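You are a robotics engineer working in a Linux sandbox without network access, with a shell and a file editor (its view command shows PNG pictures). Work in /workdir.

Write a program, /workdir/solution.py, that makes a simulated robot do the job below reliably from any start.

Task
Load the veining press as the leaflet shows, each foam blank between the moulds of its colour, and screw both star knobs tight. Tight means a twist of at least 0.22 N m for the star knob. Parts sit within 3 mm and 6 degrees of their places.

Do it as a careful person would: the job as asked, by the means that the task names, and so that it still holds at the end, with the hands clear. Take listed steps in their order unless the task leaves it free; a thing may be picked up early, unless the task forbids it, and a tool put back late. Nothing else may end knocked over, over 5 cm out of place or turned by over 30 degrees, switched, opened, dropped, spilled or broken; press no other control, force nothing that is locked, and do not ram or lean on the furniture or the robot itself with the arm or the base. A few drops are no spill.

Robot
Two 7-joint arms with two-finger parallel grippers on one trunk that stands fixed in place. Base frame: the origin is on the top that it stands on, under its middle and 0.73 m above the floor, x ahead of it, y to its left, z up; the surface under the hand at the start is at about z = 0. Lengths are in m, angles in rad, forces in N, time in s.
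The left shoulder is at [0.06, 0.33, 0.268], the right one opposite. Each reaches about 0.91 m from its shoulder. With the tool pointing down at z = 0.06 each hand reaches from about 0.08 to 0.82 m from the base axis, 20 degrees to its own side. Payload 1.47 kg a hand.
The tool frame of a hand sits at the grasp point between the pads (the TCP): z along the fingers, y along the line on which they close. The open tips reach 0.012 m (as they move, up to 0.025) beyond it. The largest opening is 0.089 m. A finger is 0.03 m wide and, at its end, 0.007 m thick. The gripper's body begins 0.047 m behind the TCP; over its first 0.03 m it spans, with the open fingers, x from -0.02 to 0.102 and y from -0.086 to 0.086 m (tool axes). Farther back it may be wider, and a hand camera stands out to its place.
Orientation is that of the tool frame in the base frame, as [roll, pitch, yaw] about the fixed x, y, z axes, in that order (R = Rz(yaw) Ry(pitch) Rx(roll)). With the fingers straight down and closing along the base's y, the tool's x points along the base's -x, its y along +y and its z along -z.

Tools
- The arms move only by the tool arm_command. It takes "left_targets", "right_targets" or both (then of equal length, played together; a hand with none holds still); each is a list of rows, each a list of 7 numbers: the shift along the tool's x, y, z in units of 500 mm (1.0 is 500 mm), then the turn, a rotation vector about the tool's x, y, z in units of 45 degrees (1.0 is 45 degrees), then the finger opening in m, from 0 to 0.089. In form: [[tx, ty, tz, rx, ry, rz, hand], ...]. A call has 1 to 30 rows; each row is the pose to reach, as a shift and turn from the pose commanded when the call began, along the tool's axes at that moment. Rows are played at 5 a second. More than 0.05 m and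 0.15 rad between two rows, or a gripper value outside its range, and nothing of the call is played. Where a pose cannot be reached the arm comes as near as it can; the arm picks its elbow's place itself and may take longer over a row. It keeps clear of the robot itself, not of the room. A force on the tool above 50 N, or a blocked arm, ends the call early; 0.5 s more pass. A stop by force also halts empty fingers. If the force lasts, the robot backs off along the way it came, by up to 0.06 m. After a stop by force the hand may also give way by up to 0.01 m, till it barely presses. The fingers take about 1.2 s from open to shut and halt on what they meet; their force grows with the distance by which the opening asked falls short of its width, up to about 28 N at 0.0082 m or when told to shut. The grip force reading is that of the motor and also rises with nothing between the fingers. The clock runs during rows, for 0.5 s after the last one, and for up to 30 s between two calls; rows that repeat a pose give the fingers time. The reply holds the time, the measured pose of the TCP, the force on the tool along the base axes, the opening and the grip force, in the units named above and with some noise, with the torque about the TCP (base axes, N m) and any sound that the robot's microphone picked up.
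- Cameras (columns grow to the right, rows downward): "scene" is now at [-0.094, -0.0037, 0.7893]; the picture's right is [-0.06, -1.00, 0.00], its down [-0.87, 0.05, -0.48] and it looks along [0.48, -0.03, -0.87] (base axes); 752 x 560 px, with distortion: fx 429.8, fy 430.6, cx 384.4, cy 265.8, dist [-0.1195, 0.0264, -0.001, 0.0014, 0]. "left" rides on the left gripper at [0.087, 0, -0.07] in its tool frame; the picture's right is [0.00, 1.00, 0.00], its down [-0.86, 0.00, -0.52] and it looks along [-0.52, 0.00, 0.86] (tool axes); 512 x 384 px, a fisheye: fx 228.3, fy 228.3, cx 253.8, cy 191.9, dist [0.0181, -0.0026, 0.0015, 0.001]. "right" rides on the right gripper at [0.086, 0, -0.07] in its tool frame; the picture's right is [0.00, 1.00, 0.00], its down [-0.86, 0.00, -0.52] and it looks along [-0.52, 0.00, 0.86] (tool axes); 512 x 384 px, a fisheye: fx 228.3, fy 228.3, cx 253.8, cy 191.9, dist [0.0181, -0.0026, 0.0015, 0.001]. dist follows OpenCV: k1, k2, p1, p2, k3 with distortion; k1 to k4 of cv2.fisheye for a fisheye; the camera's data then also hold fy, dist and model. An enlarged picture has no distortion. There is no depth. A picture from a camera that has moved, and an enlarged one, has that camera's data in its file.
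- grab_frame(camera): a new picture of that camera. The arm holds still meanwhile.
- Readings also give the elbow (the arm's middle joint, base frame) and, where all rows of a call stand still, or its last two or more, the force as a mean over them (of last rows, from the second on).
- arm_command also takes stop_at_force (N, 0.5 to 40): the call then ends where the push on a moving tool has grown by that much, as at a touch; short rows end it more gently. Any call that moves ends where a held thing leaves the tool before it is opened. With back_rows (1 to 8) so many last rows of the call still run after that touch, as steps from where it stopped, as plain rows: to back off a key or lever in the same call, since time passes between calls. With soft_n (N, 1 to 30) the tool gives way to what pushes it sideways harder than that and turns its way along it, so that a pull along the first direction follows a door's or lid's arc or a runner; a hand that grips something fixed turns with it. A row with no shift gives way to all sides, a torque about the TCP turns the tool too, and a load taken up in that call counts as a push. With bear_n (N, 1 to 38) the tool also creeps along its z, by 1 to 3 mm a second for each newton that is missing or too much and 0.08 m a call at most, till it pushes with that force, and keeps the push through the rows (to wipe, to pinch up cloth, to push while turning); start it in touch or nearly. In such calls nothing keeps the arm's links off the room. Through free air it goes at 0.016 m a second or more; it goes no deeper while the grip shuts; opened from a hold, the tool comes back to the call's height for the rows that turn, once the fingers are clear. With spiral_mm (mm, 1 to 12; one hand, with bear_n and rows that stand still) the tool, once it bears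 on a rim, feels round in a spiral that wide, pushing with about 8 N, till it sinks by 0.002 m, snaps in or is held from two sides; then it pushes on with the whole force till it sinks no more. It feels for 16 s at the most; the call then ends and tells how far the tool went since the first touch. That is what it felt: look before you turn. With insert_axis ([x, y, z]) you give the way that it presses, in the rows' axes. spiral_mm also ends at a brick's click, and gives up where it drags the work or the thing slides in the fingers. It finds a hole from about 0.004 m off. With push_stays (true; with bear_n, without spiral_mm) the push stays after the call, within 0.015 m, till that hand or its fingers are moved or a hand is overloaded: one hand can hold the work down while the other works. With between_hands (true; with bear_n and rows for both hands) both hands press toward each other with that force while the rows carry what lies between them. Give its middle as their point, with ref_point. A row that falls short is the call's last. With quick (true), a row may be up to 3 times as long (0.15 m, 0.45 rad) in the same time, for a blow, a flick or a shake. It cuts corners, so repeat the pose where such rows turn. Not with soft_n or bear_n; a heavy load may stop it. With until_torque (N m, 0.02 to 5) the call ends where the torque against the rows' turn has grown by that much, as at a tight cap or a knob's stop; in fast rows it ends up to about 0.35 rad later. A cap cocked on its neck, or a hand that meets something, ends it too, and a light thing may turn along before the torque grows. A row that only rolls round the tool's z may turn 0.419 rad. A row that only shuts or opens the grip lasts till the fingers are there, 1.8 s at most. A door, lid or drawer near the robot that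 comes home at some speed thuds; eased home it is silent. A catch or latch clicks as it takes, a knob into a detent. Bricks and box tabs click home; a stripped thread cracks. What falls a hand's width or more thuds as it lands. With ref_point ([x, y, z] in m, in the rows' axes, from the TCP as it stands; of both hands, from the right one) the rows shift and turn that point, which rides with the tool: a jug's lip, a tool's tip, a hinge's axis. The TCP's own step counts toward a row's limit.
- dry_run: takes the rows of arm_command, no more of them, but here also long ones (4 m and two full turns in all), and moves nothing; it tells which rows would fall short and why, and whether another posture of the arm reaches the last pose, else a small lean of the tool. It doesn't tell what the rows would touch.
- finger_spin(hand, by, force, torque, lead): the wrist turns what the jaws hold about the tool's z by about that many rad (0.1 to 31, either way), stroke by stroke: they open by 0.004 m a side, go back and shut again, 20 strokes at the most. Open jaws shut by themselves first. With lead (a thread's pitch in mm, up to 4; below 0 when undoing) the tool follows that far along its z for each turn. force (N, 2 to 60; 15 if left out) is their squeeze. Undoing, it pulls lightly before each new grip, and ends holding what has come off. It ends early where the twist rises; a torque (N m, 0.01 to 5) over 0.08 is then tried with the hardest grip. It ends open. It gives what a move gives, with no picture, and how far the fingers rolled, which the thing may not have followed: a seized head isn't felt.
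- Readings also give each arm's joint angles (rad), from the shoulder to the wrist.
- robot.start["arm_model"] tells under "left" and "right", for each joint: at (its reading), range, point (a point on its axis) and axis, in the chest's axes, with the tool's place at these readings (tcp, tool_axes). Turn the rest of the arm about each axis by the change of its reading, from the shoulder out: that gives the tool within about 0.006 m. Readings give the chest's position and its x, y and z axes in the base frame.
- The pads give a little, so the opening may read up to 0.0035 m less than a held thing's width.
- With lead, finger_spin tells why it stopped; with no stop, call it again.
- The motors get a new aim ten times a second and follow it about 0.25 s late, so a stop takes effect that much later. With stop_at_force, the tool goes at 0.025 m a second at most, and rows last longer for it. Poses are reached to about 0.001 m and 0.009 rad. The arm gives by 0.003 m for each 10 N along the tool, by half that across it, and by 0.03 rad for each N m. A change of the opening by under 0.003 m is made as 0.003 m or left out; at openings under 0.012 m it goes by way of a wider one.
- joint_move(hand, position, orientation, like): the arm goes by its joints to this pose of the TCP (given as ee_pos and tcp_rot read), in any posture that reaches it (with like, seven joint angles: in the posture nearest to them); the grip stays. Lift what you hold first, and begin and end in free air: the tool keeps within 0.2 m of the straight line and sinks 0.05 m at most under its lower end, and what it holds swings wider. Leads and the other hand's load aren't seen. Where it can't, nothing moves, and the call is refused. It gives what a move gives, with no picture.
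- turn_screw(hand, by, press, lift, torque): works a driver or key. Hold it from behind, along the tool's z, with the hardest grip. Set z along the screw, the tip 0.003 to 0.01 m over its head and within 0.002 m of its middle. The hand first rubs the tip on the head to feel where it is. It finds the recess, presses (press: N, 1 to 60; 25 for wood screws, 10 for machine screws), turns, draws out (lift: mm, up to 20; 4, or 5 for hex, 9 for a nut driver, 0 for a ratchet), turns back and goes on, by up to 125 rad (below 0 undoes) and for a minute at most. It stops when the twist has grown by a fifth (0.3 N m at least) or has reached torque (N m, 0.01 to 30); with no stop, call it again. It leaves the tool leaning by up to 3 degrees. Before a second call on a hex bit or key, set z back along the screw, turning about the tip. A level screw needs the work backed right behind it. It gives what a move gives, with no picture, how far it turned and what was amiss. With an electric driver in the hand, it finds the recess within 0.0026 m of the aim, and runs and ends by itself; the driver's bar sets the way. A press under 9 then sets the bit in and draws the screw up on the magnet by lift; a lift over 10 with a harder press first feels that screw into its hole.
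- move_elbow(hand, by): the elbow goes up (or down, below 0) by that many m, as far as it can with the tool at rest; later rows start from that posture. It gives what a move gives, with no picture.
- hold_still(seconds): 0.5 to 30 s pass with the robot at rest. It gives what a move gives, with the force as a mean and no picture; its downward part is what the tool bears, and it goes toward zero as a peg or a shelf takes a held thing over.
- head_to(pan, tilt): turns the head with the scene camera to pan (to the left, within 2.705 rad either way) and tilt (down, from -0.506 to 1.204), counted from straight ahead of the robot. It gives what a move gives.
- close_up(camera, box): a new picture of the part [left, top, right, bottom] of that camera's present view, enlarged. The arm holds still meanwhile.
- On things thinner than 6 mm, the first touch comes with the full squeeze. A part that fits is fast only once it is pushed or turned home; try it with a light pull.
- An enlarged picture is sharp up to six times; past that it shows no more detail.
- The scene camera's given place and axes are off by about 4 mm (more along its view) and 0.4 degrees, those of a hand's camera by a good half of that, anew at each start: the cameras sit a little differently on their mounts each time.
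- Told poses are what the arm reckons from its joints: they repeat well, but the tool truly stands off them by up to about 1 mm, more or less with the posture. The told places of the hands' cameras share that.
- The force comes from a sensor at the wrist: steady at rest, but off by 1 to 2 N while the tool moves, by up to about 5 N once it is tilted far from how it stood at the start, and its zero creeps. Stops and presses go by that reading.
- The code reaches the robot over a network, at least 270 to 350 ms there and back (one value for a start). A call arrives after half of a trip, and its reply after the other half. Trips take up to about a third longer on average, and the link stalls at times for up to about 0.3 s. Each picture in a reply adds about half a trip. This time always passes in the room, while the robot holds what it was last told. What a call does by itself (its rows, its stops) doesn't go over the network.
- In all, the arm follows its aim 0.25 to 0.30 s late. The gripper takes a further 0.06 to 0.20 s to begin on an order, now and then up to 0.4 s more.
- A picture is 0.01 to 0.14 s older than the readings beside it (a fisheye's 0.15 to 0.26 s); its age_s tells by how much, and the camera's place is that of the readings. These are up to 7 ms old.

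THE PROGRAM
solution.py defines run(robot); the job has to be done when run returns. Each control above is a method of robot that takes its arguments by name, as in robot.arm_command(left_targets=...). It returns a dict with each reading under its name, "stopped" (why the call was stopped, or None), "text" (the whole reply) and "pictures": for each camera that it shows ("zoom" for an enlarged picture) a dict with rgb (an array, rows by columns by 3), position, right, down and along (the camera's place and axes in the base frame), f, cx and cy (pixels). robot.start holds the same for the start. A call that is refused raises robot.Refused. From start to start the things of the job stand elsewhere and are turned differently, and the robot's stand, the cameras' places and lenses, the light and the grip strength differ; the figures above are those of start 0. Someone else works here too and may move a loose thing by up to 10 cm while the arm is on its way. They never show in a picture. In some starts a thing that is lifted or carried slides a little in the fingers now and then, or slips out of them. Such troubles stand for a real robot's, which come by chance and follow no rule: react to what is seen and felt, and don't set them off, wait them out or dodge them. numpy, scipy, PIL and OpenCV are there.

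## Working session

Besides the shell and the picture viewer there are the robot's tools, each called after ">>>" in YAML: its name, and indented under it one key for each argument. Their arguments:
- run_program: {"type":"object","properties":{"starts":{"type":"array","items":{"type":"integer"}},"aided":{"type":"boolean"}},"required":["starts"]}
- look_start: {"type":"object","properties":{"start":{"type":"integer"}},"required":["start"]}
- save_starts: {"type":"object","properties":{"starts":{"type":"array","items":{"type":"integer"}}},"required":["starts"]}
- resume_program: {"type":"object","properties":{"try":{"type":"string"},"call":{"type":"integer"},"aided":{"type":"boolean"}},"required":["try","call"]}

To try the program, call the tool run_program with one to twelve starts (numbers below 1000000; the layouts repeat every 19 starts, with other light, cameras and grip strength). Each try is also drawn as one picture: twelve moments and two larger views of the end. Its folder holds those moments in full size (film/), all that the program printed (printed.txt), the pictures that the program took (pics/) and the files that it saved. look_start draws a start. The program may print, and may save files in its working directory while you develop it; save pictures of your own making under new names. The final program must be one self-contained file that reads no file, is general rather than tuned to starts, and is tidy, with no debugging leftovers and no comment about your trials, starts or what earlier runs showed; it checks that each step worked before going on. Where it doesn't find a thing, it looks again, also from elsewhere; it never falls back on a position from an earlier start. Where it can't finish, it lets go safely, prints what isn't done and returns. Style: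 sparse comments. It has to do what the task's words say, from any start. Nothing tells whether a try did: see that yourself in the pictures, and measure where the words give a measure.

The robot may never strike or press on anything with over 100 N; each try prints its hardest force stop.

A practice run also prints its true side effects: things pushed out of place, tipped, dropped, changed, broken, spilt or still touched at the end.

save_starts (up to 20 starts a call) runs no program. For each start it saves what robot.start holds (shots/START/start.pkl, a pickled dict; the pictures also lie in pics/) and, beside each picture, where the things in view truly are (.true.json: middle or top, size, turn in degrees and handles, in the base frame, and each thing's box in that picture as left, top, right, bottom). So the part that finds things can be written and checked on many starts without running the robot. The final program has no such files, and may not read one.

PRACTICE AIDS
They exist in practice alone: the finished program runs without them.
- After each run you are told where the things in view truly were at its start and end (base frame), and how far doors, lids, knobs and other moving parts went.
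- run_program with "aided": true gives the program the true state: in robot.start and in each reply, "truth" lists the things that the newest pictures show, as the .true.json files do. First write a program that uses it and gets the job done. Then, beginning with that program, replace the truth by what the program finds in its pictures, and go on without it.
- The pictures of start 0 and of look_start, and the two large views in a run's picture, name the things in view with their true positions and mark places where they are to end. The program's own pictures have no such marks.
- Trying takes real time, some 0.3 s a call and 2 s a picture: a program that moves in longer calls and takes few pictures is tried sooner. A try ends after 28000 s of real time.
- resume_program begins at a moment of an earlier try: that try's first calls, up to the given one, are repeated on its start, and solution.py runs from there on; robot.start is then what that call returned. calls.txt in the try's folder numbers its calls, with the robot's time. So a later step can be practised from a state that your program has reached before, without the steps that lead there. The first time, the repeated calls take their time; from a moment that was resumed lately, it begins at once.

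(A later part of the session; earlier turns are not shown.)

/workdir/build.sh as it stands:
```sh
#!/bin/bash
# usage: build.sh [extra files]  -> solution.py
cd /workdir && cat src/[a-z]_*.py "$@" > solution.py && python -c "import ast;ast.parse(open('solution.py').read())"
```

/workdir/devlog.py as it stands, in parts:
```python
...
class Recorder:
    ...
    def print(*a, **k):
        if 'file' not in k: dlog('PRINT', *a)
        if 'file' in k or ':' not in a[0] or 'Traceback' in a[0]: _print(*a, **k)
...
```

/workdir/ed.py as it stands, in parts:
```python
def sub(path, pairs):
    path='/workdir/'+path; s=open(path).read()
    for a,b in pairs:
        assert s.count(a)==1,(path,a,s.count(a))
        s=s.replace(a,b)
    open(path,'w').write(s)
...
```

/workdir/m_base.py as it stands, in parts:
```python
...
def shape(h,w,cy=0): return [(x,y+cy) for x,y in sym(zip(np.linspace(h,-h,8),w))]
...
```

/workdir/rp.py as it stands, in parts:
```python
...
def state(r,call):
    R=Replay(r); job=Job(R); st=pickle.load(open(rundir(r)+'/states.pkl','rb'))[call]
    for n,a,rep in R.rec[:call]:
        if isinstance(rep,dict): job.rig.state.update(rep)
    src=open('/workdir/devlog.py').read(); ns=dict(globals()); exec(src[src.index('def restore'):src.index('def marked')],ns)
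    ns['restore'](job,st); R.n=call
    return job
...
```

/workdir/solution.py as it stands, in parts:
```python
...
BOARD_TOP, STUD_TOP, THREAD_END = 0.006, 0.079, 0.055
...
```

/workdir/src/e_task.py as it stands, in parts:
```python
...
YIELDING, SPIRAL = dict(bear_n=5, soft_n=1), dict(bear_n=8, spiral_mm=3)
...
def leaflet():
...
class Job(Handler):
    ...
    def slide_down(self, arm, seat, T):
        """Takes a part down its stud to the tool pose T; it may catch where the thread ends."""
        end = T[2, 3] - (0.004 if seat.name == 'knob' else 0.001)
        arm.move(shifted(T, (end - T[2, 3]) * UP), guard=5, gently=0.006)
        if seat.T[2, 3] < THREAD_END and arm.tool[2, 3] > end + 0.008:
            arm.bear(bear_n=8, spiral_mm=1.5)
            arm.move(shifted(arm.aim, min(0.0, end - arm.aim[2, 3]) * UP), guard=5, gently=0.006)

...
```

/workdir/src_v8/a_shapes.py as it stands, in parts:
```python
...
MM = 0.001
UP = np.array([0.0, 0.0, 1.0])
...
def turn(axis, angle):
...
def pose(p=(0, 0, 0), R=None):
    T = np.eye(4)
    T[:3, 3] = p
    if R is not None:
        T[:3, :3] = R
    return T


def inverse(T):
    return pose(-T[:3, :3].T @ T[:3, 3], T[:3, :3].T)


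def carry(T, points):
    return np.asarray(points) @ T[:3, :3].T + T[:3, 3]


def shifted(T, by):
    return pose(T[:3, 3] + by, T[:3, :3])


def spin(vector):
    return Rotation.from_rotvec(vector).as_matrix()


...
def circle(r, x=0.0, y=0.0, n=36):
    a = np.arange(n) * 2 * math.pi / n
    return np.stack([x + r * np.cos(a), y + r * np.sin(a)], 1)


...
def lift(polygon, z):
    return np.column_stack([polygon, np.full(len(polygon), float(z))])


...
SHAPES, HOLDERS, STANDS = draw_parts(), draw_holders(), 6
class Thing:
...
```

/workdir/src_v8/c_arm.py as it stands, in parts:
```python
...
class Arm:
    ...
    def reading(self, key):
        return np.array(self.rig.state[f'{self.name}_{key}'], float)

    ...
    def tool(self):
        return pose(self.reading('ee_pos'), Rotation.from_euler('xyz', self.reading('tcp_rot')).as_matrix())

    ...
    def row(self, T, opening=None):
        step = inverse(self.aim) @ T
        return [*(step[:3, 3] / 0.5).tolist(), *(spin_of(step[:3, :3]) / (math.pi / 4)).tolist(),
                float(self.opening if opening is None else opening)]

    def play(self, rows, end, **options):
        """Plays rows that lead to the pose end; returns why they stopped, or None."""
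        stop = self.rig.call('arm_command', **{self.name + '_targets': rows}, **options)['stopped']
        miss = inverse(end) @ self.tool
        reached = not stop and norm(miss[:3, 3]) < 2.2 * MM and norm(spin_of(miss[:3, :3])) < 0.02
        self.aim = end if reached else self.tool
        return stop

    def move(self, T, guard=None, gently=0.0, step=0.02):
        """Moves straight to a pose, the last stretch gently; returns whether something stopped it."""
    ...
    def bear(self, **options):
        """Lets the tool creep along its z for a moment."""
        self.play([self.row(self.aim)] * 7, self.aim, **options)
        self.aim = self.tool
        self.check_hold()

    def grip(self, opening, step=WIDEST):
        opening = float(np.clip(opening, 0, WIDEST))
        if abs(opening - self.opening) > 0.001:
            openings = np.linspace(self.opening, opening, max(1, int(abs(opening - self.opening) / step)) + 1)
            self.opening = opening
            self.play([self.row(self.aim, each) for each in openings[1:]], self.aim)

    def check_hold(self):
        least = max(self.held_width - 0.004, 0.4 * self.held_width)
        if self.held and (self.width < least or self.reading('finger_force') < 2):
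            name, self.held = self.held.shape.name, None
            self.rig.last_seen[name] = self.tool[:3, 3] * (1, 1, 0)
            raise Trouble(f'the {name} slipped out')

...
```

View /tmp/o.png

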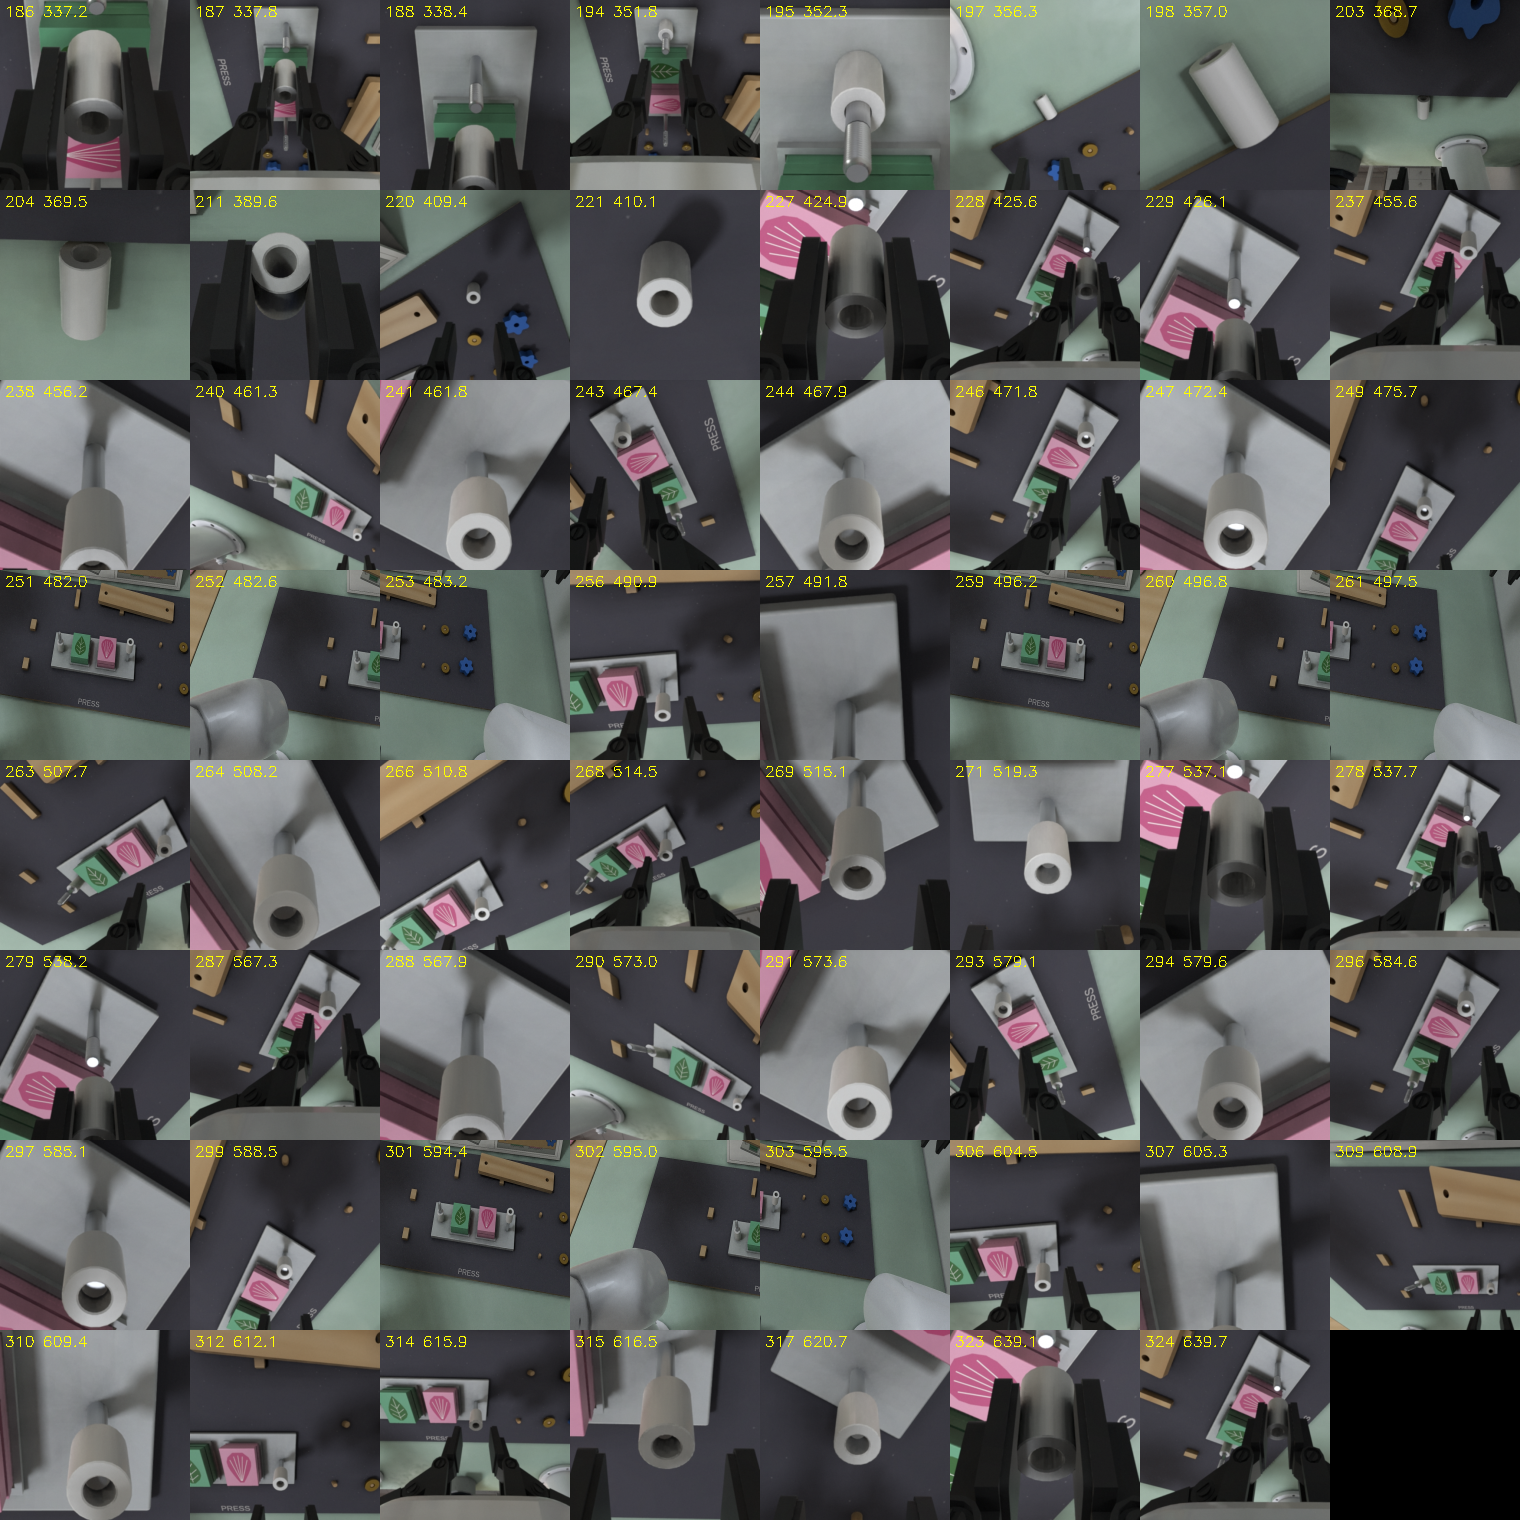

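```bash
cd /workdir && sed -n '226,238p;276,288p' runs/047_start129/calls.txt; grep -n "THREAD_END\|STUD_TOP" src/*.py | cut -c1-170; sed -n '/^class Arm/,$p' src/c_arm.py
```

```text
226 424.5 s joint_move
227 424.9 s close_up
228 425.6 s close_up
229 426.1 s close_up
230 427.5 s arm_command
231 431.0 s arm_command
232 433.1 s arm_command
233 450.6 s arm_command
234 451.9 s arm_command
235 453.8 s arm_command
236 455.3 s arm_command
237 455.6 s close_up
238 456.2 s close_up
276 536.7 s joint_move
277 537.1 s close_up
278 537.7 s close_up
279 538.2 s close_up
280 539.6 s arm_command
281 543.1 s arm_command
282 545.2 s arm_command
283 562.7 s arm_command
284 564.1 s arm_command
285 565.3 s arm_command
286 567.0 s arm_command
287 567.3 s close_up
288 567.9 s close_up
src/d_rig.py:6:BOARD_TOP, STUD_TOP, THREAD_END = 0.006, 0.079, 0.055
src/d_rig.py:167:            tops += [BOARD_TOP + THREAD_END, BOARD_TOP + STUD_TOP]
src/e_task.py:488:        self.on_stud = self.mouth >= STUD_TOP - MM
src/e_task.py:542:        if seat.T[2, 3] < THREAD_END and arm.tool[2, 3] > end + 0.008:
class Arm:
    def __init__(self, rig, name):
        self.rig, self.name, self.side = rig, name, 1 if name == 'right' else -1
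        self.aim, self.opening = self.tool, min(self.width, WIDEST)
        self.correction = np.eye(4)
        self.held, self.held_width = None, 0.0
        self.parked = self.joints
        self.lens = rig.robot.start['pictures'][name]
        self.mount = inverse(self.tool) @ Shot(self.lens).told

    def reading(self, key):
        return np.array(self.rig.state[f'{self.name}_{key}'], float)

    @property
    def tool(self):
        return pose(self.reading('ee_pos'), Rotation.from_euler('xyz', self.reading('tcp_rot')).as_matrix())

    @property
    def joints(self):
        return self.reading('joint angles')

    @property
    def width(self):
        return float(self.reading('gripper_width'))

    @property
    def other(self):
        return self.rig.arms['left' if self.name == 'right' else 'right']

    def room(self, q, others):
        """The least distance of each posture from the walls, the mast, the other arm and the arm's own foot."""
        balls = links(self.side, q)[2]
        low, high = self.rig.walls
        gaps = [np.minimum(balls - low, high - balls)[..., :2].min(2) - BALL_RADII,
                balls[:, :10, 2] - BALL_RADII[:10] - 0.07, norm(balls[..., :2]) - 0.06 - BALL_RADII]
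        for side in (1, -1):
            foot = balls[:, 7:] - SHOULDER * (1, side, 1)
            foot[..., 2] = np.maximum(foot[..., 2], 0)
            gaps.append(norm(foot) - 0.06 - BALL_RADII[7:])
        theirs = links(-self.side, others[None])[2][0]
        gaps.append((norm(balls[:, :, None] - theirs) - BALL_RADII).min(2) - BALL_RADII)
        gaps.append((norm(balls[:, 9:, None] - balls[:, None, :3]) - BALL_RADII[:3]).min(2) - BALL_RADII[9:] + 0.015)
        return np.concatenate(gaps, 1).min(1)

    def posture(self, T, near=None, centred=False):
        """The best joint angles for a tool pose, with the other arm parked, and their cost."""
        q = solutions(self.side, T)
        if len(q):
            cost = strain(q) if near is None else 0.2 * strain(q) + 3 * norm(q - near) ** 2
            cost = cost + 3 * centred * q[:, 6] ** 2
            order = np.argsort(cost)[:160]
            q, room = q[order], self.room(q[order], self.other.parked)
            cost = np.where(room > 0.012, cost[order] + 40 * np.maximum(0.035 - room, 0), np.inf)
            if np.isfinite(cost.min()):
                return q[cost.argmin()], cost.min()
        return None, np.inf

    def path_room(self, start, end, solids):
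        """The least room for the arm between two postures; -1 where the hand would stray or hit something."""
        share = np.linspace(0, 1, max(6, math.ceil(abs(end - start).max() / 0.04)))[:, None]
        q = start + share * (end - start)
        places, axes, _ = links(self.side, q)
        line = places[0] + share * (places[-1] - places[0])
        if norm(places[:, None] - line).min(1).max() > 0.17 or places[:, 2].min() < line[:, 2].min() - 0.04:
            return -1
        points = hand_points(self.opening)[::3]
        if self.held:
            points = np.concatenate([points, self.held.points[::3]])
        gaps = [min(clearance(p, solids), p[:, 2].min() - 0.02)
                for p in (carry(pose(*link), points) for link in zip(places, axes))]
        if min(gaps) < min(0.012, gaps[0] - 0.002, gaps[-1] - 0.002):
            return -1
        room = self.room(q, self.other.joints)
        return room.min() + max(0.0, 0.015 - room[0])

    def route(self, T, near, fewest):
        """The poses and postures on a clear way to a pose, with no fewer stops than that."""
        start, goal = self.joints, self.posture(T, near)[0]
        if goal is None:
            raise Trouble('a pose is out of reach')
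        here, solids, halfway = self.tool, self.rig.obstacles(), (start + goal) / 2
        middle = pose((here + T)[:3, 3] / 2 + (0.04, 0, 0.03), links(self.side, halfway[None])[1][0])
        home = downward((0.36, -self.side * 0.2, 0.26), self.side * math.pi / 2)
        steps = (0, 0, 0.1), (0.08, 0, 0.06)
        stops = [*((shifted(here, by), start) for by in steps), (middle, halfway), (home, None),
                 *((shifted(T, by), goal) for by in steps[::-1])]
        stops = [(V, self.posture(V, like)[0]) for V, like in stops]
        stops = [(here, start)] + [stop for stop in stops if stop[1] is not None] + [(T, goal)]
        room = functools.cache(lambda a, b: self.path_room(stops[a][1], stops[b][1], solids))
        last = len(stops) - 1
        for margin, n in itertools.product((0.011, 0.002), range(fewest, last)):
            for vias in itertools.combinations(range(1, last), n):
                if all(room(a, b) > margin for a, b in zip((0, *vias), (*vias, last))):
                    return [stops[k] for k in (*vias, last)]
        raise Trouble('there is no clear way')

    def travel(self, T, near=None, detours=0):
        """Goes by the joints to a pose in free air."""
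        for V, q in self.route(T, near, detours):
            try:
                reply = self.rig.call('joint_move', hand=self.name, position=V[:3, 3].tolist(), like=q.tolist(),
                                      orientation=Rotation.from_matrix(V[:3, :3]).as_euler('xyz').tolist())
            except Declined:
                if detours == 2:
                    raise
                return self.travel(T, near, detours + 1)
            self.aim = self.tool
            self.check_hold()
            if reply['stopped'] or norm(self.aim[:3, 3] - V[:3, 3]) > 0.006:
                raise Trouble(f'the {self.name} arm did not arrive')

    def row(self, T, opening=None):
        step = inverse(self.aim) @ T
        return [*(step[:3, 3] / 0.5).tolist(), *(spin_of(step[:3, :3]) / (math.pi / 4)).tolist(),
                float(self.opening if opening is None else opening)]

    def play(self, rows, end, **options):
        """Plays rows that lead to the pose end; returns why they stopped, or None."""
        stop = self.rig.call('arm_command', **{self.name + '_targets': rows}, **options)['stopped']
        miss = inverse(end) @ self.tool
        reached = not stop and norm(miss[:3, 3]) < 2.2 * MM and norm(spin_of(miss[:3, :3])) < 0.02
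        self.aim = end if reached else self.tool
        return stop

    def move(self, T, guard=None, gently=0.0, step=0.02):
        """Moves straight to a pose, the last stretch gently; returns whether something stopped it."""
        shift, twist = T[:3, 3] - self.aim[:3, 3], spin_of(T[:3, :3] @ self.aim[:3, :3].T)
        slow = min(gently / max(norm(shift), 1e-6), 1.0)
        n = max(math.ceil(max(norm(shift) / step, norm(twist) / 0.12) * (1 - slow)), int(slow < 1))
        shares = [(1 - slow) * k / n for k in range(1, n + 1)]
        n = min(math.ceil(slow * norm(shift) / (1.3 * MM)), 30 - n)
        shares += [1 - slow + slow * k / n for k in range(1, n + 1)]
        rows = [self.row(partway(self.aim, T, share)) for share in shares or [1]]
        stop = self.play(rows, T, **({'stop_at_force': guard} if guard else {}))
        self.check_hold()
        if not stop and norm(self.tool[:3, 3] - T[:3, 3]) > 0.005:
            raise Trouble(f'the {self.name} arm fell short')
        return bool(stop)

    def roll(self, angle, step, push=0.0, before=(), after=(), **options):
        """Pushes along the tool's z and rolls round it, between two lists of openings; returns whether it stopped."""
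        n = math.ceil(abs(angle) / step)
        self.opening = before[-1] if before else self.opening
        rows = [[0, 0, 0, 0, 0, 0, opening] for opening in before]
        rows += [[0, 0, push / 0.5, 0, 0, angle * k / n / (math.pi / 4), self.opening] for k in range(n + 1)]
        rows += [rows[-1][:6] + [opening] for opening in after]
        self.opening = rows[-1][6]
        return bool(self.play(rows, self.aim @ pose((0, 0, push), turn(2, angle)), **options))

    def bear(self, **options):
        """Lets the tool creep along its z for a moment."""
        self.play([self.row(self.aim)] * 7, self.aim, **options)
        self.aim = self.tool
        self.check_hold()

    def grip(self, opening, step=WIDEST):
        opening = float(np.clip(opening, 0, WIDEST))
        if abs(opening - self.opening) > 0.001:
            openings = np.linspace(self.opening, opening, max(1, int(abs(opening - self.opening) / step)) + 1)
            self.opening = opening
            self.play([self.row(self.aim, each) for each in openings[1:]], self.aim)

    def check_hold(self):
        least = max(self.held_width - 0.004, 0.4 * self.held_width)
        if self.held and (self.width < least or self.reading('finger_force') < 2):
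            name, self.held = self.held.shape.name, None
            self.rig.last_seen[name] = self.tool[:3, 3] * (1, 1, 0)
            raise Trouble(f'the {name} slipped out')

    def look(self, point, radius):
        """An enlarged picture of the ball of that radius round a point."""
        tool = self.tool
        x, y, z = local = carry(inverse(tool @ self.correction @ self.mount), point)
        off_axis = max(math.hypot(x, y), 1e-9)
        uv = self.lens['f'] * math.atan2(off_axis, z) / off_axis * local[:2] + (self.lens['cx'], self.lens['cy'])
        half = max(self.lens['f'] * math.atan(radius / norm(local)), 30)
        picture = self.rig.close_up(self.name, self.lens, uv, np.array([half, half]))
        blockers = [s.at(tool) for s in hand_solids(self.width)]
        return Shot(picture, tool @ self.correction @ inverse(tool), self.rig.casts[self.name], blockers)
```

```bash
cd /workdir && cat > x5.py <<'E'


def run(robot):
    class R: pass
    rig = R(); rig.state = dict(robot.start)
    def call(name, **k):
        r = getattr(robot, name)(**k); rig.state.update(r); return r
    rig.call = call
    arm = Arm.__new__(Arm); arm.rig, arm.name, arm.side, arm.held = rig, 'right', 1, None
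    arm.aim, arm.opening = arm.tool, 0.006
    T0 = arm.tool
    def show(tag):
        print(tag, ((arm.tool - T0)[:3, 3] * 1000).round(1), 'F', arm.reading('wrist_force').round(1), 'M', arm.reading('moment').round(2), round(arm.width * 1000, 1))
    print(T0.round(4)); show('caught')
    arm.move(shifted(T0, 0.004 * UP)); show('up')
    for dx, dy in [(0, 0), (1, 0), (0, 1), (-1, 0), (0, -1), (2, 0), (0, 2), (-2, 0), (0, -2), (1, 1), (-1, 1), (-1, -1), (1, -1)]:
        arm.move(shifted(T0, MM * np.array([dx, dy, 4]))); show(f'{dx} {dy} over')
        s = arm.move(shifted(T0, MM * np.array([dx, dy, -6])), guard=5); show(f'{dx} {dy} down {s}')
        arm.move(shifted(T0, MM * np.array([dx, dy, 4])), guard=10)
E
./build.sh x5.py
```

```text
(no output)
```

>>> resume_program:
  try: "047_start129"
  call: 232

```text
start 129: the program crashed; ended at 434 s after 1 calls; force stops 0; side effects: press sleeve is still touched; picture: runs/048_start129/film.png
truly, at the start (base frame, m): lower leaf mould middle [0.289, 0.405, 0.015], turned -90.0 degrees; leaf blank middle [0.289, 0.24, 0.017], turned -90.0 degrees; upper leaf mould middle [0.289, 0.32, 0.016], turned -90.0 degrees; stop sleeve middle [0.196, -0.232, 0.008], turned -89.0 degrees; thick washer middle [0.289, -0.205, 0.017], turned -90.0 degrees; lower petal mould middle [0.375, 0.406, 0.015], turned -172.0 degrees; petal blank middle [0.389, 0.24, 0.017], turned -90.0 degrees; upper petal mould middle [0.389, 0.32, 0.016], turned -90.0 degrees; stop sleeve middle [0.236, -0.132, 0.022], turned -137.0 degrees; thick washer middle [0.389, -0.205, 0.017], turned -90.0 degrees; press bar middle [0.486, -0.061, 0.02], turned 86.0 degrees; star knob middle [0.3, -0.265, 0.016], turned -112.0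 degrees; star knob middle [0.39, -0.281, 0.016], turned -130.0 degrees; press base middle [0.334, 0.05, 0.046], turned -90.0 degrees; press project board middle [0.374, 0.05, 0.009], turned -90.0 degrees; press leaflet middle [0.647, 0.014, 0.133], turned -89.0 degrees
truly, at the end (base frame, m): lower leaf mould middle [0.334, 0.087, 0.027], turned -90.0 degrees; leaf blank middle [0.334, 0.088, 0.03], turned -90.0 degrees; upper leaf mould middle [0.333, 0.088, 0.041], turned -90.0 degrees; stop sleeve middle [0.335, -0.045, 0.082], turned -101.0 degrees; thick washer middle [0.289, -0.205, 0.017], turned -90.0 degrees; lower petal mould middle [0.335, 0.013, 0.027], turned -90.0 degrees; petal blank middle [0.335, 0.014, 0.03], turned -91.0 degrees; upper petal mould middle [0.335, 0.014, 0.041], turned -90.0 degrees; stop sleeve middle [0.334, 0.145, 0.034], turned -22.0 degrees; thick washer middle [0.389, -0.205, 0.017], turned -90.0 degrees; press bar middle [0.486, -0.061, 0.02], turned 86.0 degrees; star knob middle [0.3, -0.265, 0.016], turned -112.0 degrees; star knob middle [0.39, -0.281, 0.016], turned -130.0 degrees; press base middle [0.334, 0.05, 0.046], turned -90.0 degrees; press project board middle [0.374, 0.05, 0.009], turned -90.0 degrees; press leaflet middle [0.647, 0.014, 0.133], turned -89.0 degrees
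[[ 0.5019 -0.8649  0.0028  0.335 ]
 [-0.8649 -0.5019  0.0063 -0.0455]
 [-0.004  -0.0056 -1.      0.1011]
 [ 0.      0.      0.      1.    ]]
caught [0. 0. 0.] F [0.  0.3 0.9] M [-0.07  0.06  0.  ] 18.1
Traceback (most recent call last):
  File "solution.py", line 2411, in run
    arm.move(shifted(T0, 0.004 * UP)); show('up')
    ~~~~~~~~^^^^^^^^^^^^^^^^^^^^^^^^^
  File "solution.py", line 1005, in move
    self.check_hold()
    ~~~~~~~~~~~~~~~^^
  File "solution.py", line 1034, in check_hold
    least = max(self.held_width - 0.004, 0.4 * self.held_width)
                ^^^^^^^^^^^^^^^
AttributeError: 'Arm' object has no attribute 'held_width'
```

```bash
cd /workdir && sed -i 's/    T0 = arm.tool$/    T0 = arm.tool; arm.held_width = 0.018/; s/dx, dy, -6\]/dx, dy, -12]/' x5.py && ./build.sh x5.py
```

```text
(no output)
```

>>> resume_program:
  try: "047_start129"
  call: 232

```text
start 129: the program ran to its end; ended at 485 s after 40 calls; force stops 0; side effects: press sleeve is still touched; picture: runs/049_start129/film.png
truly, at the start (base frame, m): lower leaf mould middle [0.289, 0.405, 0.015], turned -90.0 degrees; leaf blank middle [0.289, 0.24, 0.017], turned -90.0 degrees; upper leaf mould middle [0.289, 0.32, 0.016], turned -90.0 degrees; stop sleeve middle [0.196, -0.232, 0.008], turned -89.0 degrees; thick washer middle [0.289, -0.205, 0.017], turned -90.0 degrees; lower petal mould middle [0.375, 0.406, 0.015], turned -172.0 degrees; petal blank middle [0.389, 0.24, 0.017], turned -90.0 degrees; upper petal mould middle [0.389, 0.32, 0.016], turned -90.0 degrees; stop sleeve middle [0.236, -0.132, 0.022], turned -137.0 degrees; thick washer middle [0.389, -0.205, 0.017], turned -90.0 degrees; press bar middle [0.486, -0.061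, 0.02], turned 86.0 degrees; star knob middle [0.3, -0.265, 0.016], turned -112.0 degrees; star knob middle [0.39, -0.281, 0.016], turned -130.0 degrees; press base middle [0.334, 0.05, 0.046], turned -90.0 degrees; press project board middle [0.374, 0.05, 0.009], turned -90.0 degrees; press leaflet middle [0.647, 0.014, 0.133], turned -89.0 degrees
truly, at the end (base frame, m): lower leaf mould middle [0.334, 0.087, 0.027], turned -90.0 degrees; upper leaf mould middle [0.334, 0.087, 0.041], turned -90.0 degrees; stop sleeve middle [0.335, -0.046, 0.083], turned -97.0 degrees; thick washer middle [0.289, -0.205, 0.017], turned -90.0 degrees; lower petal mould middle [0.335, 0.013, 0.027], turned -90.0 degrees; upper petal mould middle [0.336, 0.013, 0.04], turned -90.0 degrees; stop sleeve middle [0.334, 0.145, 0.034], turned -22.0 degrees; thick washer middle [0.389, -0.205, 0.017], turned -90.0 degrees; press bar middle [0.486, -0.061, 0.02], turned 86.0 degrees; star knob middle [0.3, -0.265, 0.016], turned -112.0 degrees; star knob middle [0.39, -0.281, 0.016], turned -130.0 degrees; press base middle [0.334, 0.05, 0.046], turned -90.0 degrees; press project board middle [0.374, 0.05, 0.009], turned -90.0 degrees; press leaflet middle [0.647, 0.014, 0.133], turned -89.0 degrees
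[[ 0.5019 -0.8649  0.0028  0.335 ]
 [-0.8649 -0.5019  0.0063 -0.0455]
 [-0.004  -0.0056 -1.      0.1011]
 [ 0.      0.      0.      1.    ]]
caught [0. 0. 0.] F [0.  0.3 0.9] M [-0.07  0.06  0.  ] 18.1
up [-0.1 -0.1  4.2] F [0.3 0.4 0.2] M [-0.06  0.06  0.  ] 18.1
0 0 over [-0.1  0.   4. ] F [0.2 0.4 0.2] M [-0.06  0.04  0.  ] 18.1
0 0 down True [-0.5 -0.4 -0.1] F [-0.1  0.2  0.9] M [-0.05  0.04  0.  ] 18.1
1 0 over [-0.2  0.   3.8] F [-2.2  1.1  0.2] M [-0.05  0.08 -0.01] 18.1
1 0 down True [ 0.   0.1 -0.1] F [-0.9  0.5  0.7] M [-0.06  0.06  0.01] 18.1
0 1 over [0.1 0.  3.4] F [-2.2  0.6 -0.7] M [-0.05  0.11  0.  ] 18.1
0 1 down True [ 0.3  0.5 -0.4] F [-2.9 -0.6  1.4] M [-0.07  0.14  0.02] 18.1
-1 0 over [0.2 0.7 3.4] F [-0.7  0.  -0.1] M [-0.07  0.08 -0.01] 18.1
-1 0 down True [-0.1  0.6 -0.4] F [-0.1  0.   0.9] M [-0.06  0.07 -0.01] 18.1
0 -1 over [-0.2 -0.7  3.7] F [-1.   2.4  0.2] M [0.   0.08 0.  ] 18.1
0 -1 down True [ 0.  -0.6 -0.7] F [-0.4  0.9  1.1] M [-0.04  0.06  0.01] 18.1
2 0 over [-0.1 -0.8  3.7] F [-2.8  1.1  0.2] M [-0.01  0.13  0.01] 18.1
2 0 down True [-0.1 -0.4 -0.9] F [-3.4  1.9  1.7] M [ 0.    0.15 -0.01] 18.1
0 2 over [1.4 0.4 2.8] F [-1.6 -2.  -0.5] M [-0.07  0.09  0.01] 18.1
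0 2 down True [ 1.4  0.4 -1. ] F [-3.  -2.9  2.9] M [-0.09  0.12  0.01] 18.1
-2 0 over [0.  0.8 4.4] F [ 3.9 -4.4 -1.5] M [-0.19 -0.03  0.  ] 18.1
-2 0 down True [-0.4  0.8  3.4] F [ 1.6 -2.   0.2] M [-0.1   0.03 -0.01] 18.1
0 -2 over [-1.   0.7  4.3] F [ 2.3 -0.1  0.2] M [-0.06  0.02  0.  ] 18.1
0 -2 down False [ -0.5  -1.  -10.7] F [-0.5  4.5  0.7] M [0.06 0.05 0.01] 18.1
1 1 over [0.2 0.2 3.8] F [-1.3 -2.2 -0.6] M [-0.12  0.09  0.  ] 18.1
1 1 down True [ 0.1  0.3 -1.2] F [-0.9 -2.9  1.7] M [-0.15  0.11  0.01] 18.1
-1 1 over [-0.4  0.9  4.3] F [-0.2 -4.6 -1.4] M [-0.12  0.07  0.  ] 18.1
-1 1 down True [-0.3  0.9  2.8] F [-0.3 -2.9  0.5] M [-0.1   0.05  0.  ] 18.1
-1 -1 over [-0.6  0.4  4.1] F [ 0.  -1.3 -0.4] M [-0.08  0.04  0.  ] 18.1
-1 -1 down True [-0.5  0.6 -1.6] F [ 0.1 -0.5  0.5] M [-0.05  0.03  0.  ] 18.1
1 -1 over [-0.6 -1.1  3.6] F [-1.   2.9  0.5] M [0.09 0.09 0.02] 18.1
1 -1 down True [-0.4 -1.2 -1.5] F [-0.4  1.   1.1] M [0.   0.07 0.  ] 17.5
```

```bash
cd /workdir && python - <<'E'
s=open('x5.py').read()
s=s[:s.index("    print(T0.round(4))")]+'''
    def again():
        arm.move(shifted(T0, 0.004 * UP), guard=10)
        s = arm.move(shifted(T0, -0.012 * UP), guard=5); show(f'  again {s}')
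    def rows(poses, **k):
        arm.play([arm.row(T) for T in poses], arm.aim, **k); arm.aim = arm.tool
    def about(R):
        return arm.aim @ pose((0, 0, 0.03)) @ pose(R=R) @ pose((0, 0, -0.03))
    arm.bear(**YIELDING); show('yield'); again()
    rows([arm.aim @ pose(R=turn(2, a)) for a in (0, .1, .2, .3, .2, .1, 0, -.1, -.2, -.3, -.2, -.1, 0, 0)], bear_n=4); show('roll'); again()
    ring = np.linspace(0, 2 * math.pi, 16)
    rows([arm.aim] * 2 + [about(spin((0.04 * math.cos(a), 0.04 * math.sin(a), 0))) for a in ring] + [arm.aim] * 2, bear_n=4); show('wobble'); again()
    rows([arm.aim] * 2 + [shifted(arm.aim, (0.002 * math.cos(a), 0.002 * math.sin(a), 0)) for a in ring] + [arm.aim] * 2, bear_n=3); show('circle'); again()
    arm.grip(0.024); arm.grip(0.006); show('regrip'); again()
'''
open('x5.py','w').write(s)
E
./build.sh x5.py
```

```text
(no output)
```

>>> resume_program:
  try: "047_start129"
  call: 232

```text
start 129: the program ran to its end; ended at 468 s after 16 calls; force stops 0; side effects: press base is still touched; picture: runs/050_start129/film.png
truly, at the start (base frame, m): lower leaf mould middle [0.289, 0.405, 0.015], turned -90.0 degrees; leaf blank middle [0.289, 0.24, 0.017], turned -90.0 degrees; upper leaf mould middle [0.289, 0.32, 0.016], turned -90.0 degrees; stop sleeve middle [0.196, -0.232, 0.008], turned -89.0 degrees; thick washer middle [0.289, -0.205, 0.017], turned -90.0 degrees; lower petal mould middle [0.375, 0.406, 0.015], turned -172.0 degrees; petal blank middle [0.389, 0.24, 0.017], turned -90.0 degrees; upper petal mould middle [0.389, 0.32, 0.016], turned -90.0 degrees; stop sleeve middle [0.236, -0.132, 0.022], turned -137.0 degrees; thick washer middle [0.389, -0.205, 0.017], turned -90.0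 degrees; press bar middle [0.486, -0.061, 0.02], turned 86.0 degrees; star knob middle [0.3, -0.265, 0.016], turned -112.0 degrees; star knob middle [0.39, -0.281, 0.016], turned -130.0 degrees; press base middle [0.334, 0.05, 0.046], turned -90.0 degrees; press project board middle [0.374, 0.05, 0.009], turned -90.0 degrees; press leaflet middle [0.647, 0.014, 0.133], turned -89.0 degrees
truly, at the end (base frame, m): lower leaf mould middle [0.334, 0.086, 0.027], turned -90.0 degrees; upper leaf mould middle [0.334, 0.087, 0.041], turned -90.0 degrees; stop sleeve middle [0.335, -0.046, 0.034], turned -95.0 degrees; thick washer middle [0.289, -0.205, 0.017], turned -90.0 degrees; lower petal mould middle [0.335, 0.012, 0.027], turned -90.0 degrees; upper petal mould middle [0.336, 0.013, 0.041], turned -90.0 degrees; stop sleeve middle [0.334, 0.144, 0.034], turned -22.0 degrees; thick washer middle [0.389, -0.205, 0.017], turned -90.0 degrees; press bar middle [0.486, -0.061, 0.02], turned 86.0 degrees; star knob middle [0.3, -0.265, 0.016], turned -112.0 degrees; star knob middle [0.39, -0.281, 0.016], turned -130.0 degrees; press base middle [0.334, 0.049, 0.046], turned -90.0 degrees; press project board middle [0.374, 0.05, 0.009], turned -90.0 degrees; press leaflet middle [0.647, 0.014, 0.133], turned -89.0 degrees
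yield [ 0.  -0.1  0. ] F [-0.1  0.6  5.7] M [-0.06  0.07  0.  ] 18.1
  again False [ -0.1  -0.2 -11.6] F [-2.7  2.5  1.2] M [-0.01  0.12  0.  ] 18.1
roll [ -0.2  -0.2 -20.9] F [-3.3  2.4  0.7] M [-0.02  0.12  0.01] 18.1
  again True [ 0.7  0.  -0.2] F [-0.1 -0.1  1. ] M [-0.07  0.06 -0.01] 18.1
wobble [  0.4  -0.3 -10. ] F [-0.5  0.7  0.5] M [-0.06  0.09  0.01] 18.1
  again True [ 0.7  0.3 -0.2] F [0.1 0.2 0.8] M [-0.05  0.05  0.  ] 18.1
circle [ 0.5  0.1 -6.2] F [0.4 0.3 0.2] M [-0.04  0.06  0.01] 18.1
  again False [ -0.2  -0.3 -12.7] F [0.2 0.3 0.1] M [-0.05  0.05  0.  ] 18.1
regrip [ -0.2  -0.3 -12.7] F [0.3 0.4 0.4] M [-0.07  0.07  0.  ] 7.6
  again True [ -0.2  -1.1 -13.9] F [2.8 0.4 0.2] M [-0.06  0.03  0.  ] 7.6
```

```bash
cd /workdir && python - <<'E'
s=open('x5.py').read()
s=s[:s.index("    def again():")]+'''
    def again():
        arm.move(shifted(T0, 0.004 * UP), guard=10)
        return arm.move(shifted(T0, -0.012 * UP), guard=5)
    def rows(poses, **k):
        arm.play([arm.row(T) for T in poses], arm.aim, **k); arm.aim = arm.tool
    def about(R):
        return arm.aim @ pose((0, 0, 0.03)) @ pose(R=R) @ pose((0, 0, -0.03))
    ring = np.linspace(0, 2 * math.pi, 16)
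    out = []
    for k in range(24):
        if k and not again():
            out.append('free'); continue
        name = ['circle', 'wobble', 'yield'][sum(o != 'free' for o in out) % 3]
        if name == 'wobble':
            rows([arm.aim] * 2 + [about(spin((0.04 * math.cos(a), 0.04 * math.sin(a), 0))) for a in ring] + [arm.aim] * 2, bear_n=4)
        elif name == 'circle':
            rows([arm.aim] * 2 + [shifted(arm.aim, (0.002 * math.cos(a), 0.002 * math.sin(a), 0)) for a in ring] + [arm.aim] * 2, bear_n=3)
        else:
            arm.bear(**YIELDING)
        z = (arm.tool - T0)[2, 3] * 1000
        s = arm.move(shifted(arm.aim, -0.008 * UP), guard=5)
        out.append(f'{name} {z:.1f} {"STUCK" if s else "ok"}')
    print(out)
'''
open('x5.py','w').write(s)
E
./build.sh x5.py
```

```text
(no output)
```

>>> resume_program:
  try: "047_start129"
  call: 232

```text
start 129: the program ran to its end; ended at 543 s after 60 calls; force stops 0; side effects: press sleeve is still touched; picture: runs/051_start129/film.png
truly, at the start (base frame, m): lower leaf mould middle [0.289, 0.405, 0.015], turned -90.0 degrees; leaf blank middle [0.289, 0.24, 0.017], turned -90.0 degrees; upper leaf mould middle [0.289, 0.32, 0.016], turned -90.0 degrees; stop sleeve middle [0.196, -0.232, 0.008], turned -89.0 degrees; thick washer middle [0.289, -0.205, 0.017], turned -90.0 degrees; lower petal mould middle [0.375, 0.406, 0.015], turned -172.0 degrees; petal blank middle [0.389, 0.24, 0.017], turned -90.0 degrees; upper petal mould middle [0.389, 0.32, 0.016], turned -90.0 degrees; stop sleeve middle [0.236, -0.132, 0.022], turned -137.0 degrees; thick washer middle [0.389, -0.205, 0.017], turned -90.0 degrees; press bar middle [0.486, -0.061, 0.02], turned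 86.0 degrees; star knob middle [0.3, -0.265, 0.016], turned -112.0 degrees; star knob middle [0.39, -0.281, 0.016], turned -130.0 degrees; press base middle [0.334, 0.05, 0.046], turned -90.0 degrees; press project board middle [0.374, 0.05, 0.009], turned -90.0 degrees; press leaflet middle [0.647, 0.014, 0.133], turned -89.0 degrees
truly, at the end (base frame, m): lower leaf mould middle [0.334, 0.087, 0.027], turned -90.0 degrees; upper leaf mould middle [0.334, 0.088, 0.041], turned -90.0 degrees; stop sleeve middle [0.335, -0.045, 0.068], turned -97.0 degrees; thick washer middle [0.289, -0.205, 0.017], turned -90.0 degrees; lower petal mould middle [0.335, 0.013, 0.027], turned -90.0 degrees; upper petal mould middle [0.335, 0.014, 0.041], turned -90.0 degrees; stop sleeve middle [0.334, 0.145, 0.034], turned -22.0 degrees; thick washer middle [0.389, -0.205, 0.017], turned -90.0 degrees; press bar middle [0.486, -0.061, 0.02], turned 86.0 degrees; star knob middle [0.3, -0.265, 0.016], turned -112.0 degrees; star knob middle [0.39, -0.281, 0.016], turned -130.0 degrees; press base middle [0.334, 0.05, 0.046], turned -90.0 degrees; press project board middle [0.374, 0.05, 0.009], turned -90.0 degrees; press leaflet middle [0.647, 0.014, 0.133], turned -89.0 degrees
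['circle 0.0 STUCK', 'wobble -12.5 ok', 'yield -4.6 ok', 'free', 'free', 'free', 'free', 'free', 'free', 'free', 'free', 'free', 'free', 'circle -13.8 ok', 'wobble -12.7 ok', 'yield -0.8 STUCK', 'circle -1.5 STUCK', 'free', 'free', 'free', 'free', 'free', 'free', 'free']
```

```bash
cd /workdir && grep -n "def circle" -A4 src/a_shapes.py; grep -n "def lift" -A3 src/a_shapes.py; grep -n "def rock\|def bear" src/*.py; grep -c angle_of src/e_task.py; python - <<'E'
from ed import *
sub('src/c_arm.py', [('''    def bear(self, **options):
        """Lets the tool creep along its z for a moment."""
        self.play([self.row(self.aim)] * 7, self.aim, **options)
        self.aim = self.tool
        self.check_hold()
''', '''    def bear(self, through=(), **options):
        """Lets the tool creep along its z for a moment, standing still or going through some poses."""
        poses = [self.aim] * 2 + list(through or [self.aim] * 3) + [self.aim] * 2
        self.play([self.row(T) for T in poses], self.aim, **options)
        self.aim = self.tool
        self.check_hold()

    def rock(self):
        """Bears down on the held part while swaying it round in a narrow cone."""
        foot = carry(self.aim @ self.held.T, self.held.shape.middle) - 0.011 * UP
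        self.bear([pose(foot, spin(tilt)) @ pose(-foot) @ self.aim for tilt in lift(circle(0.04, n=16), 0)], bear_n=4)
''')])
sub('src/e_task.py', [('''        if seat.T[2, 3] < THREAD_END and arm.tool[2, 3] > end + 0.008:
            arm.bear(bear_n=8, spiral_mm=1.5)
            arm.move(shifted(arm.aim, min(0.0, end - arm.aim[2, 3]) * UP), guard=5, gently=0.006)
''', '''        for ease in [arm.rock] * 3 * (seat.name == 'sleeve') + [lambda: arm.bear(bear_n=8, spiral_mm=1.5)]:
            if seat.T[2, 3] < THREAD_END and arm.tool[2, 3] > end + 0.008:
                ease()
                arm.move(shifted(arm.aim, min(0.0, end - arm.aim[2, 3]) * UP), guard=5, gently=0.006)
''')])
s=open('x5.py').read()
s=s[:s.index("    def again():")]+'''
    z = T0[2, 3] - 0.1011 + 0.066
    arm.held = Thing(SHAPES['sleeve'], inverse(T0) @ pose((0.335, -0.045, z)))
    seat = leaflet()[7]
    old = arm.rock
    def rock():
        old(); show('   rocked')
    arm.rock = rock
    for k in range(6):
        Job.slide_down(None, arm, seat, shifted(T0, (0.018 - z) * UP)); show(f'down, want {(0.018 - z) * 1000:.0f}')
        arm.move(shifted(T0, MM * np.array([(0, 1, 0, -1, 1, 0)[k], (0, 0, 1, 1, 1, 0)[k], 0])), guard=10)
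'''
open('x5.py','w').write(s)
E
./build.sh && python lint.py; ./build.sh x5.py
```

```text
88:def circle(r, x=0.0, y=0.0, n=36):
89-    a = np.arange(n) * 2 * math.pi / n
90-    return np.stack([x + r * np.cos(a), y + r * np.sin(a)], 1)
91-
92-
104:def lift(polygon, z):
105-    return np.column_stack([polygon, np.full(len(polygon), float(z))])
106-
107-
src/c_arm.py:263:    def bear(self, **options):
3
unused def run
```

>>> resume_program:
  try: "047_start129"
  call: 231

```text
start 129: the program ran to its end; ended at 505 s after 22 calls; force stops 0; side effects: press sleeve is still touched; picture: runs/052_start129/film.png
truly, at the start (base frame, m): lower leaf mould middle [0.289, 0.405, 0.015], turned -90.0 degrees; leaf blank middle [0.289, 0.24, 0.017], turned -90.0 degrees; upper leaf mould middle [0.289, 0.32, 0.016], turned -90.0 degrees; stop sleeve middle [0.196, -0.232, 0.008], turned -89.0 degrees; thick washer middle [0.289, -0.205, 0.017], turned -90.0 degrees; lower petal mould middle [0.375, 0.406, 0.015], turned -172.0 degrees; petal blank middle [0.389, 0.24, 0.017], turned -90.0 degrees; upper petal mould middle [0.389, 0.32, 0.016], turned -90.0 degrees; stop sleeve middle [0.236, -0.132, 0.022], turned -137.0 degrees; thick washer middle [0.389, -0.205, 0.017], turned -90.0 degrees; press bar middle [0.486, -0.061, 0.02], turned 86.0 degrees; star knob middle [0.3, -0.265, 0.016], turned -112.0 degrees; star knob middle [0.39, -0.281, 0.016], turned -130.0 degrees; press base middle [0.334, 0.05, 0.046], turned -90.0 degrees; press project board middle [0.374, 0.05, 0.009], turned -90.0 degrees; press leaflet middle [0.647, 0.014, 0.133], turned -89.0 degrees
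truly, at the end (base frame, m): lower leaf mould middle [0.334, 0.087, 0.027], turned -90.0 degrees; leaf blank middle [0.334, 0.088, 0.03], turned -90.0 degrees; upper leaf mould middle [0.334, 0.087, 0.041], turned -90.0 degrees; stop sleeve middle [0.335, -0.045, 0.098], turned -95.0 degrees; thick washer middle [0.289, -0.205, 0.017], turned -90.0 degrees; lower petal mould middle [0.335, 0.013, 0.027], turned -90.0 degrees; petal blank middle [0.335, 0.014, 0.03], turned -91.0 degrees; upper petal mould middle [0.336, 0.014, 0.041], turned -90.0 degrees; stop sleeve middle [0.334, 0.145, 0.034], turned -22.0 degrees; thick washer middle [0.389, -0.205, 0.017], turned -90.0 degrees; press bar middle [0.486, -0.061, 0.02], turned 86.0 degrees; star knob middle [0.3, -0.265, 0.016], turned -112.0 degrees; star knob middle [0.39, -0.281, 0.016], turned -130.0 degrees; press base middle [0.334, 0.05, 0.046], turned -90.0 degrees; press project board middle [0.374, 0.05, 0.009], turned -90.0 degrees; press leaflet middle [0.647, 0.014, 0.133], turned -89.0 degrees
   rocked [ -0.4   0.  -35.6] F [-0.2  1.8  0.2] M [-0.05  0.04  0.  ] 18.1
down, want -67 [  0.    0.  -63.1] F [0.  0.3 0.7] M [-0.04  0.04  0.  ] 18.1
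   rocked [ -0.3   0.  -35.1] F [ 0.2  2.1 -0.1] M [-0.02  0.02 -0.01] 18.1
down, want -67 [ -0.1   0.1 -63.3] F [0.  0.4 0.9] M [-0.04  0.06  0.01] 18.1
   rocked [  0.5   0.1 -38.7] F [-2.2  1.3  0.2] M [-0.03  0.11  0.01] 18.1
down, want -67 [  0.4   0.1 -63.4] F [0.  0.6 0.6] M [-0.07  0.05  0.  ] 17.5
   rocked [  0.4   0.6 -38.9] F [0.  0.  0.3] M [-0.04  0.06  0.  ] 17.5
down, want -67 [  0.1   0.6 -63.5] F [0.  0.  0.7] M [-0.03  0.05  0.  ] 17.5
down, want -67 [  0.5   0.1 -63.8] F [0.2 0.2 0.5] M [-0.03  0.03  0.  ] 17.5
   rocked [  0.6   0.9 -38.8] F [ 0.  -0.5  0.3] M [-0.04  0.06  0.  ] 17.5
down, want -67 [  0.5   0.7 -63.7] F [0.1 0.  0.6] M [-0.01  0.07  0.  ] 17.5
```

```bash
cd /workdir && ./build.sh && python lint.py; cp -r src src_v9; cp solution.py /workdir/final_v9.py; md5sum solution.py; tail -12 solution.py
```

```text
unused def run
0c53aa2192b6b6186f2a42ec13e5a72e  solution.py
        left = [f'placing the {seat.name}' for seat in self.seats if seat not in self.rig.seated]
        left += ['tightening a knob' for seat in self.seats[-2:] if seat not in self.tight]
        print('Not done: ' + ', '.join(left) if left else 'The press is loaded and both knobs are tight.')


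def run(robot):
    job = Job(robot)
    try:
        job.work()
    except Exception as trouble:
        print('Gave up', trouble)
    job.finish()
```

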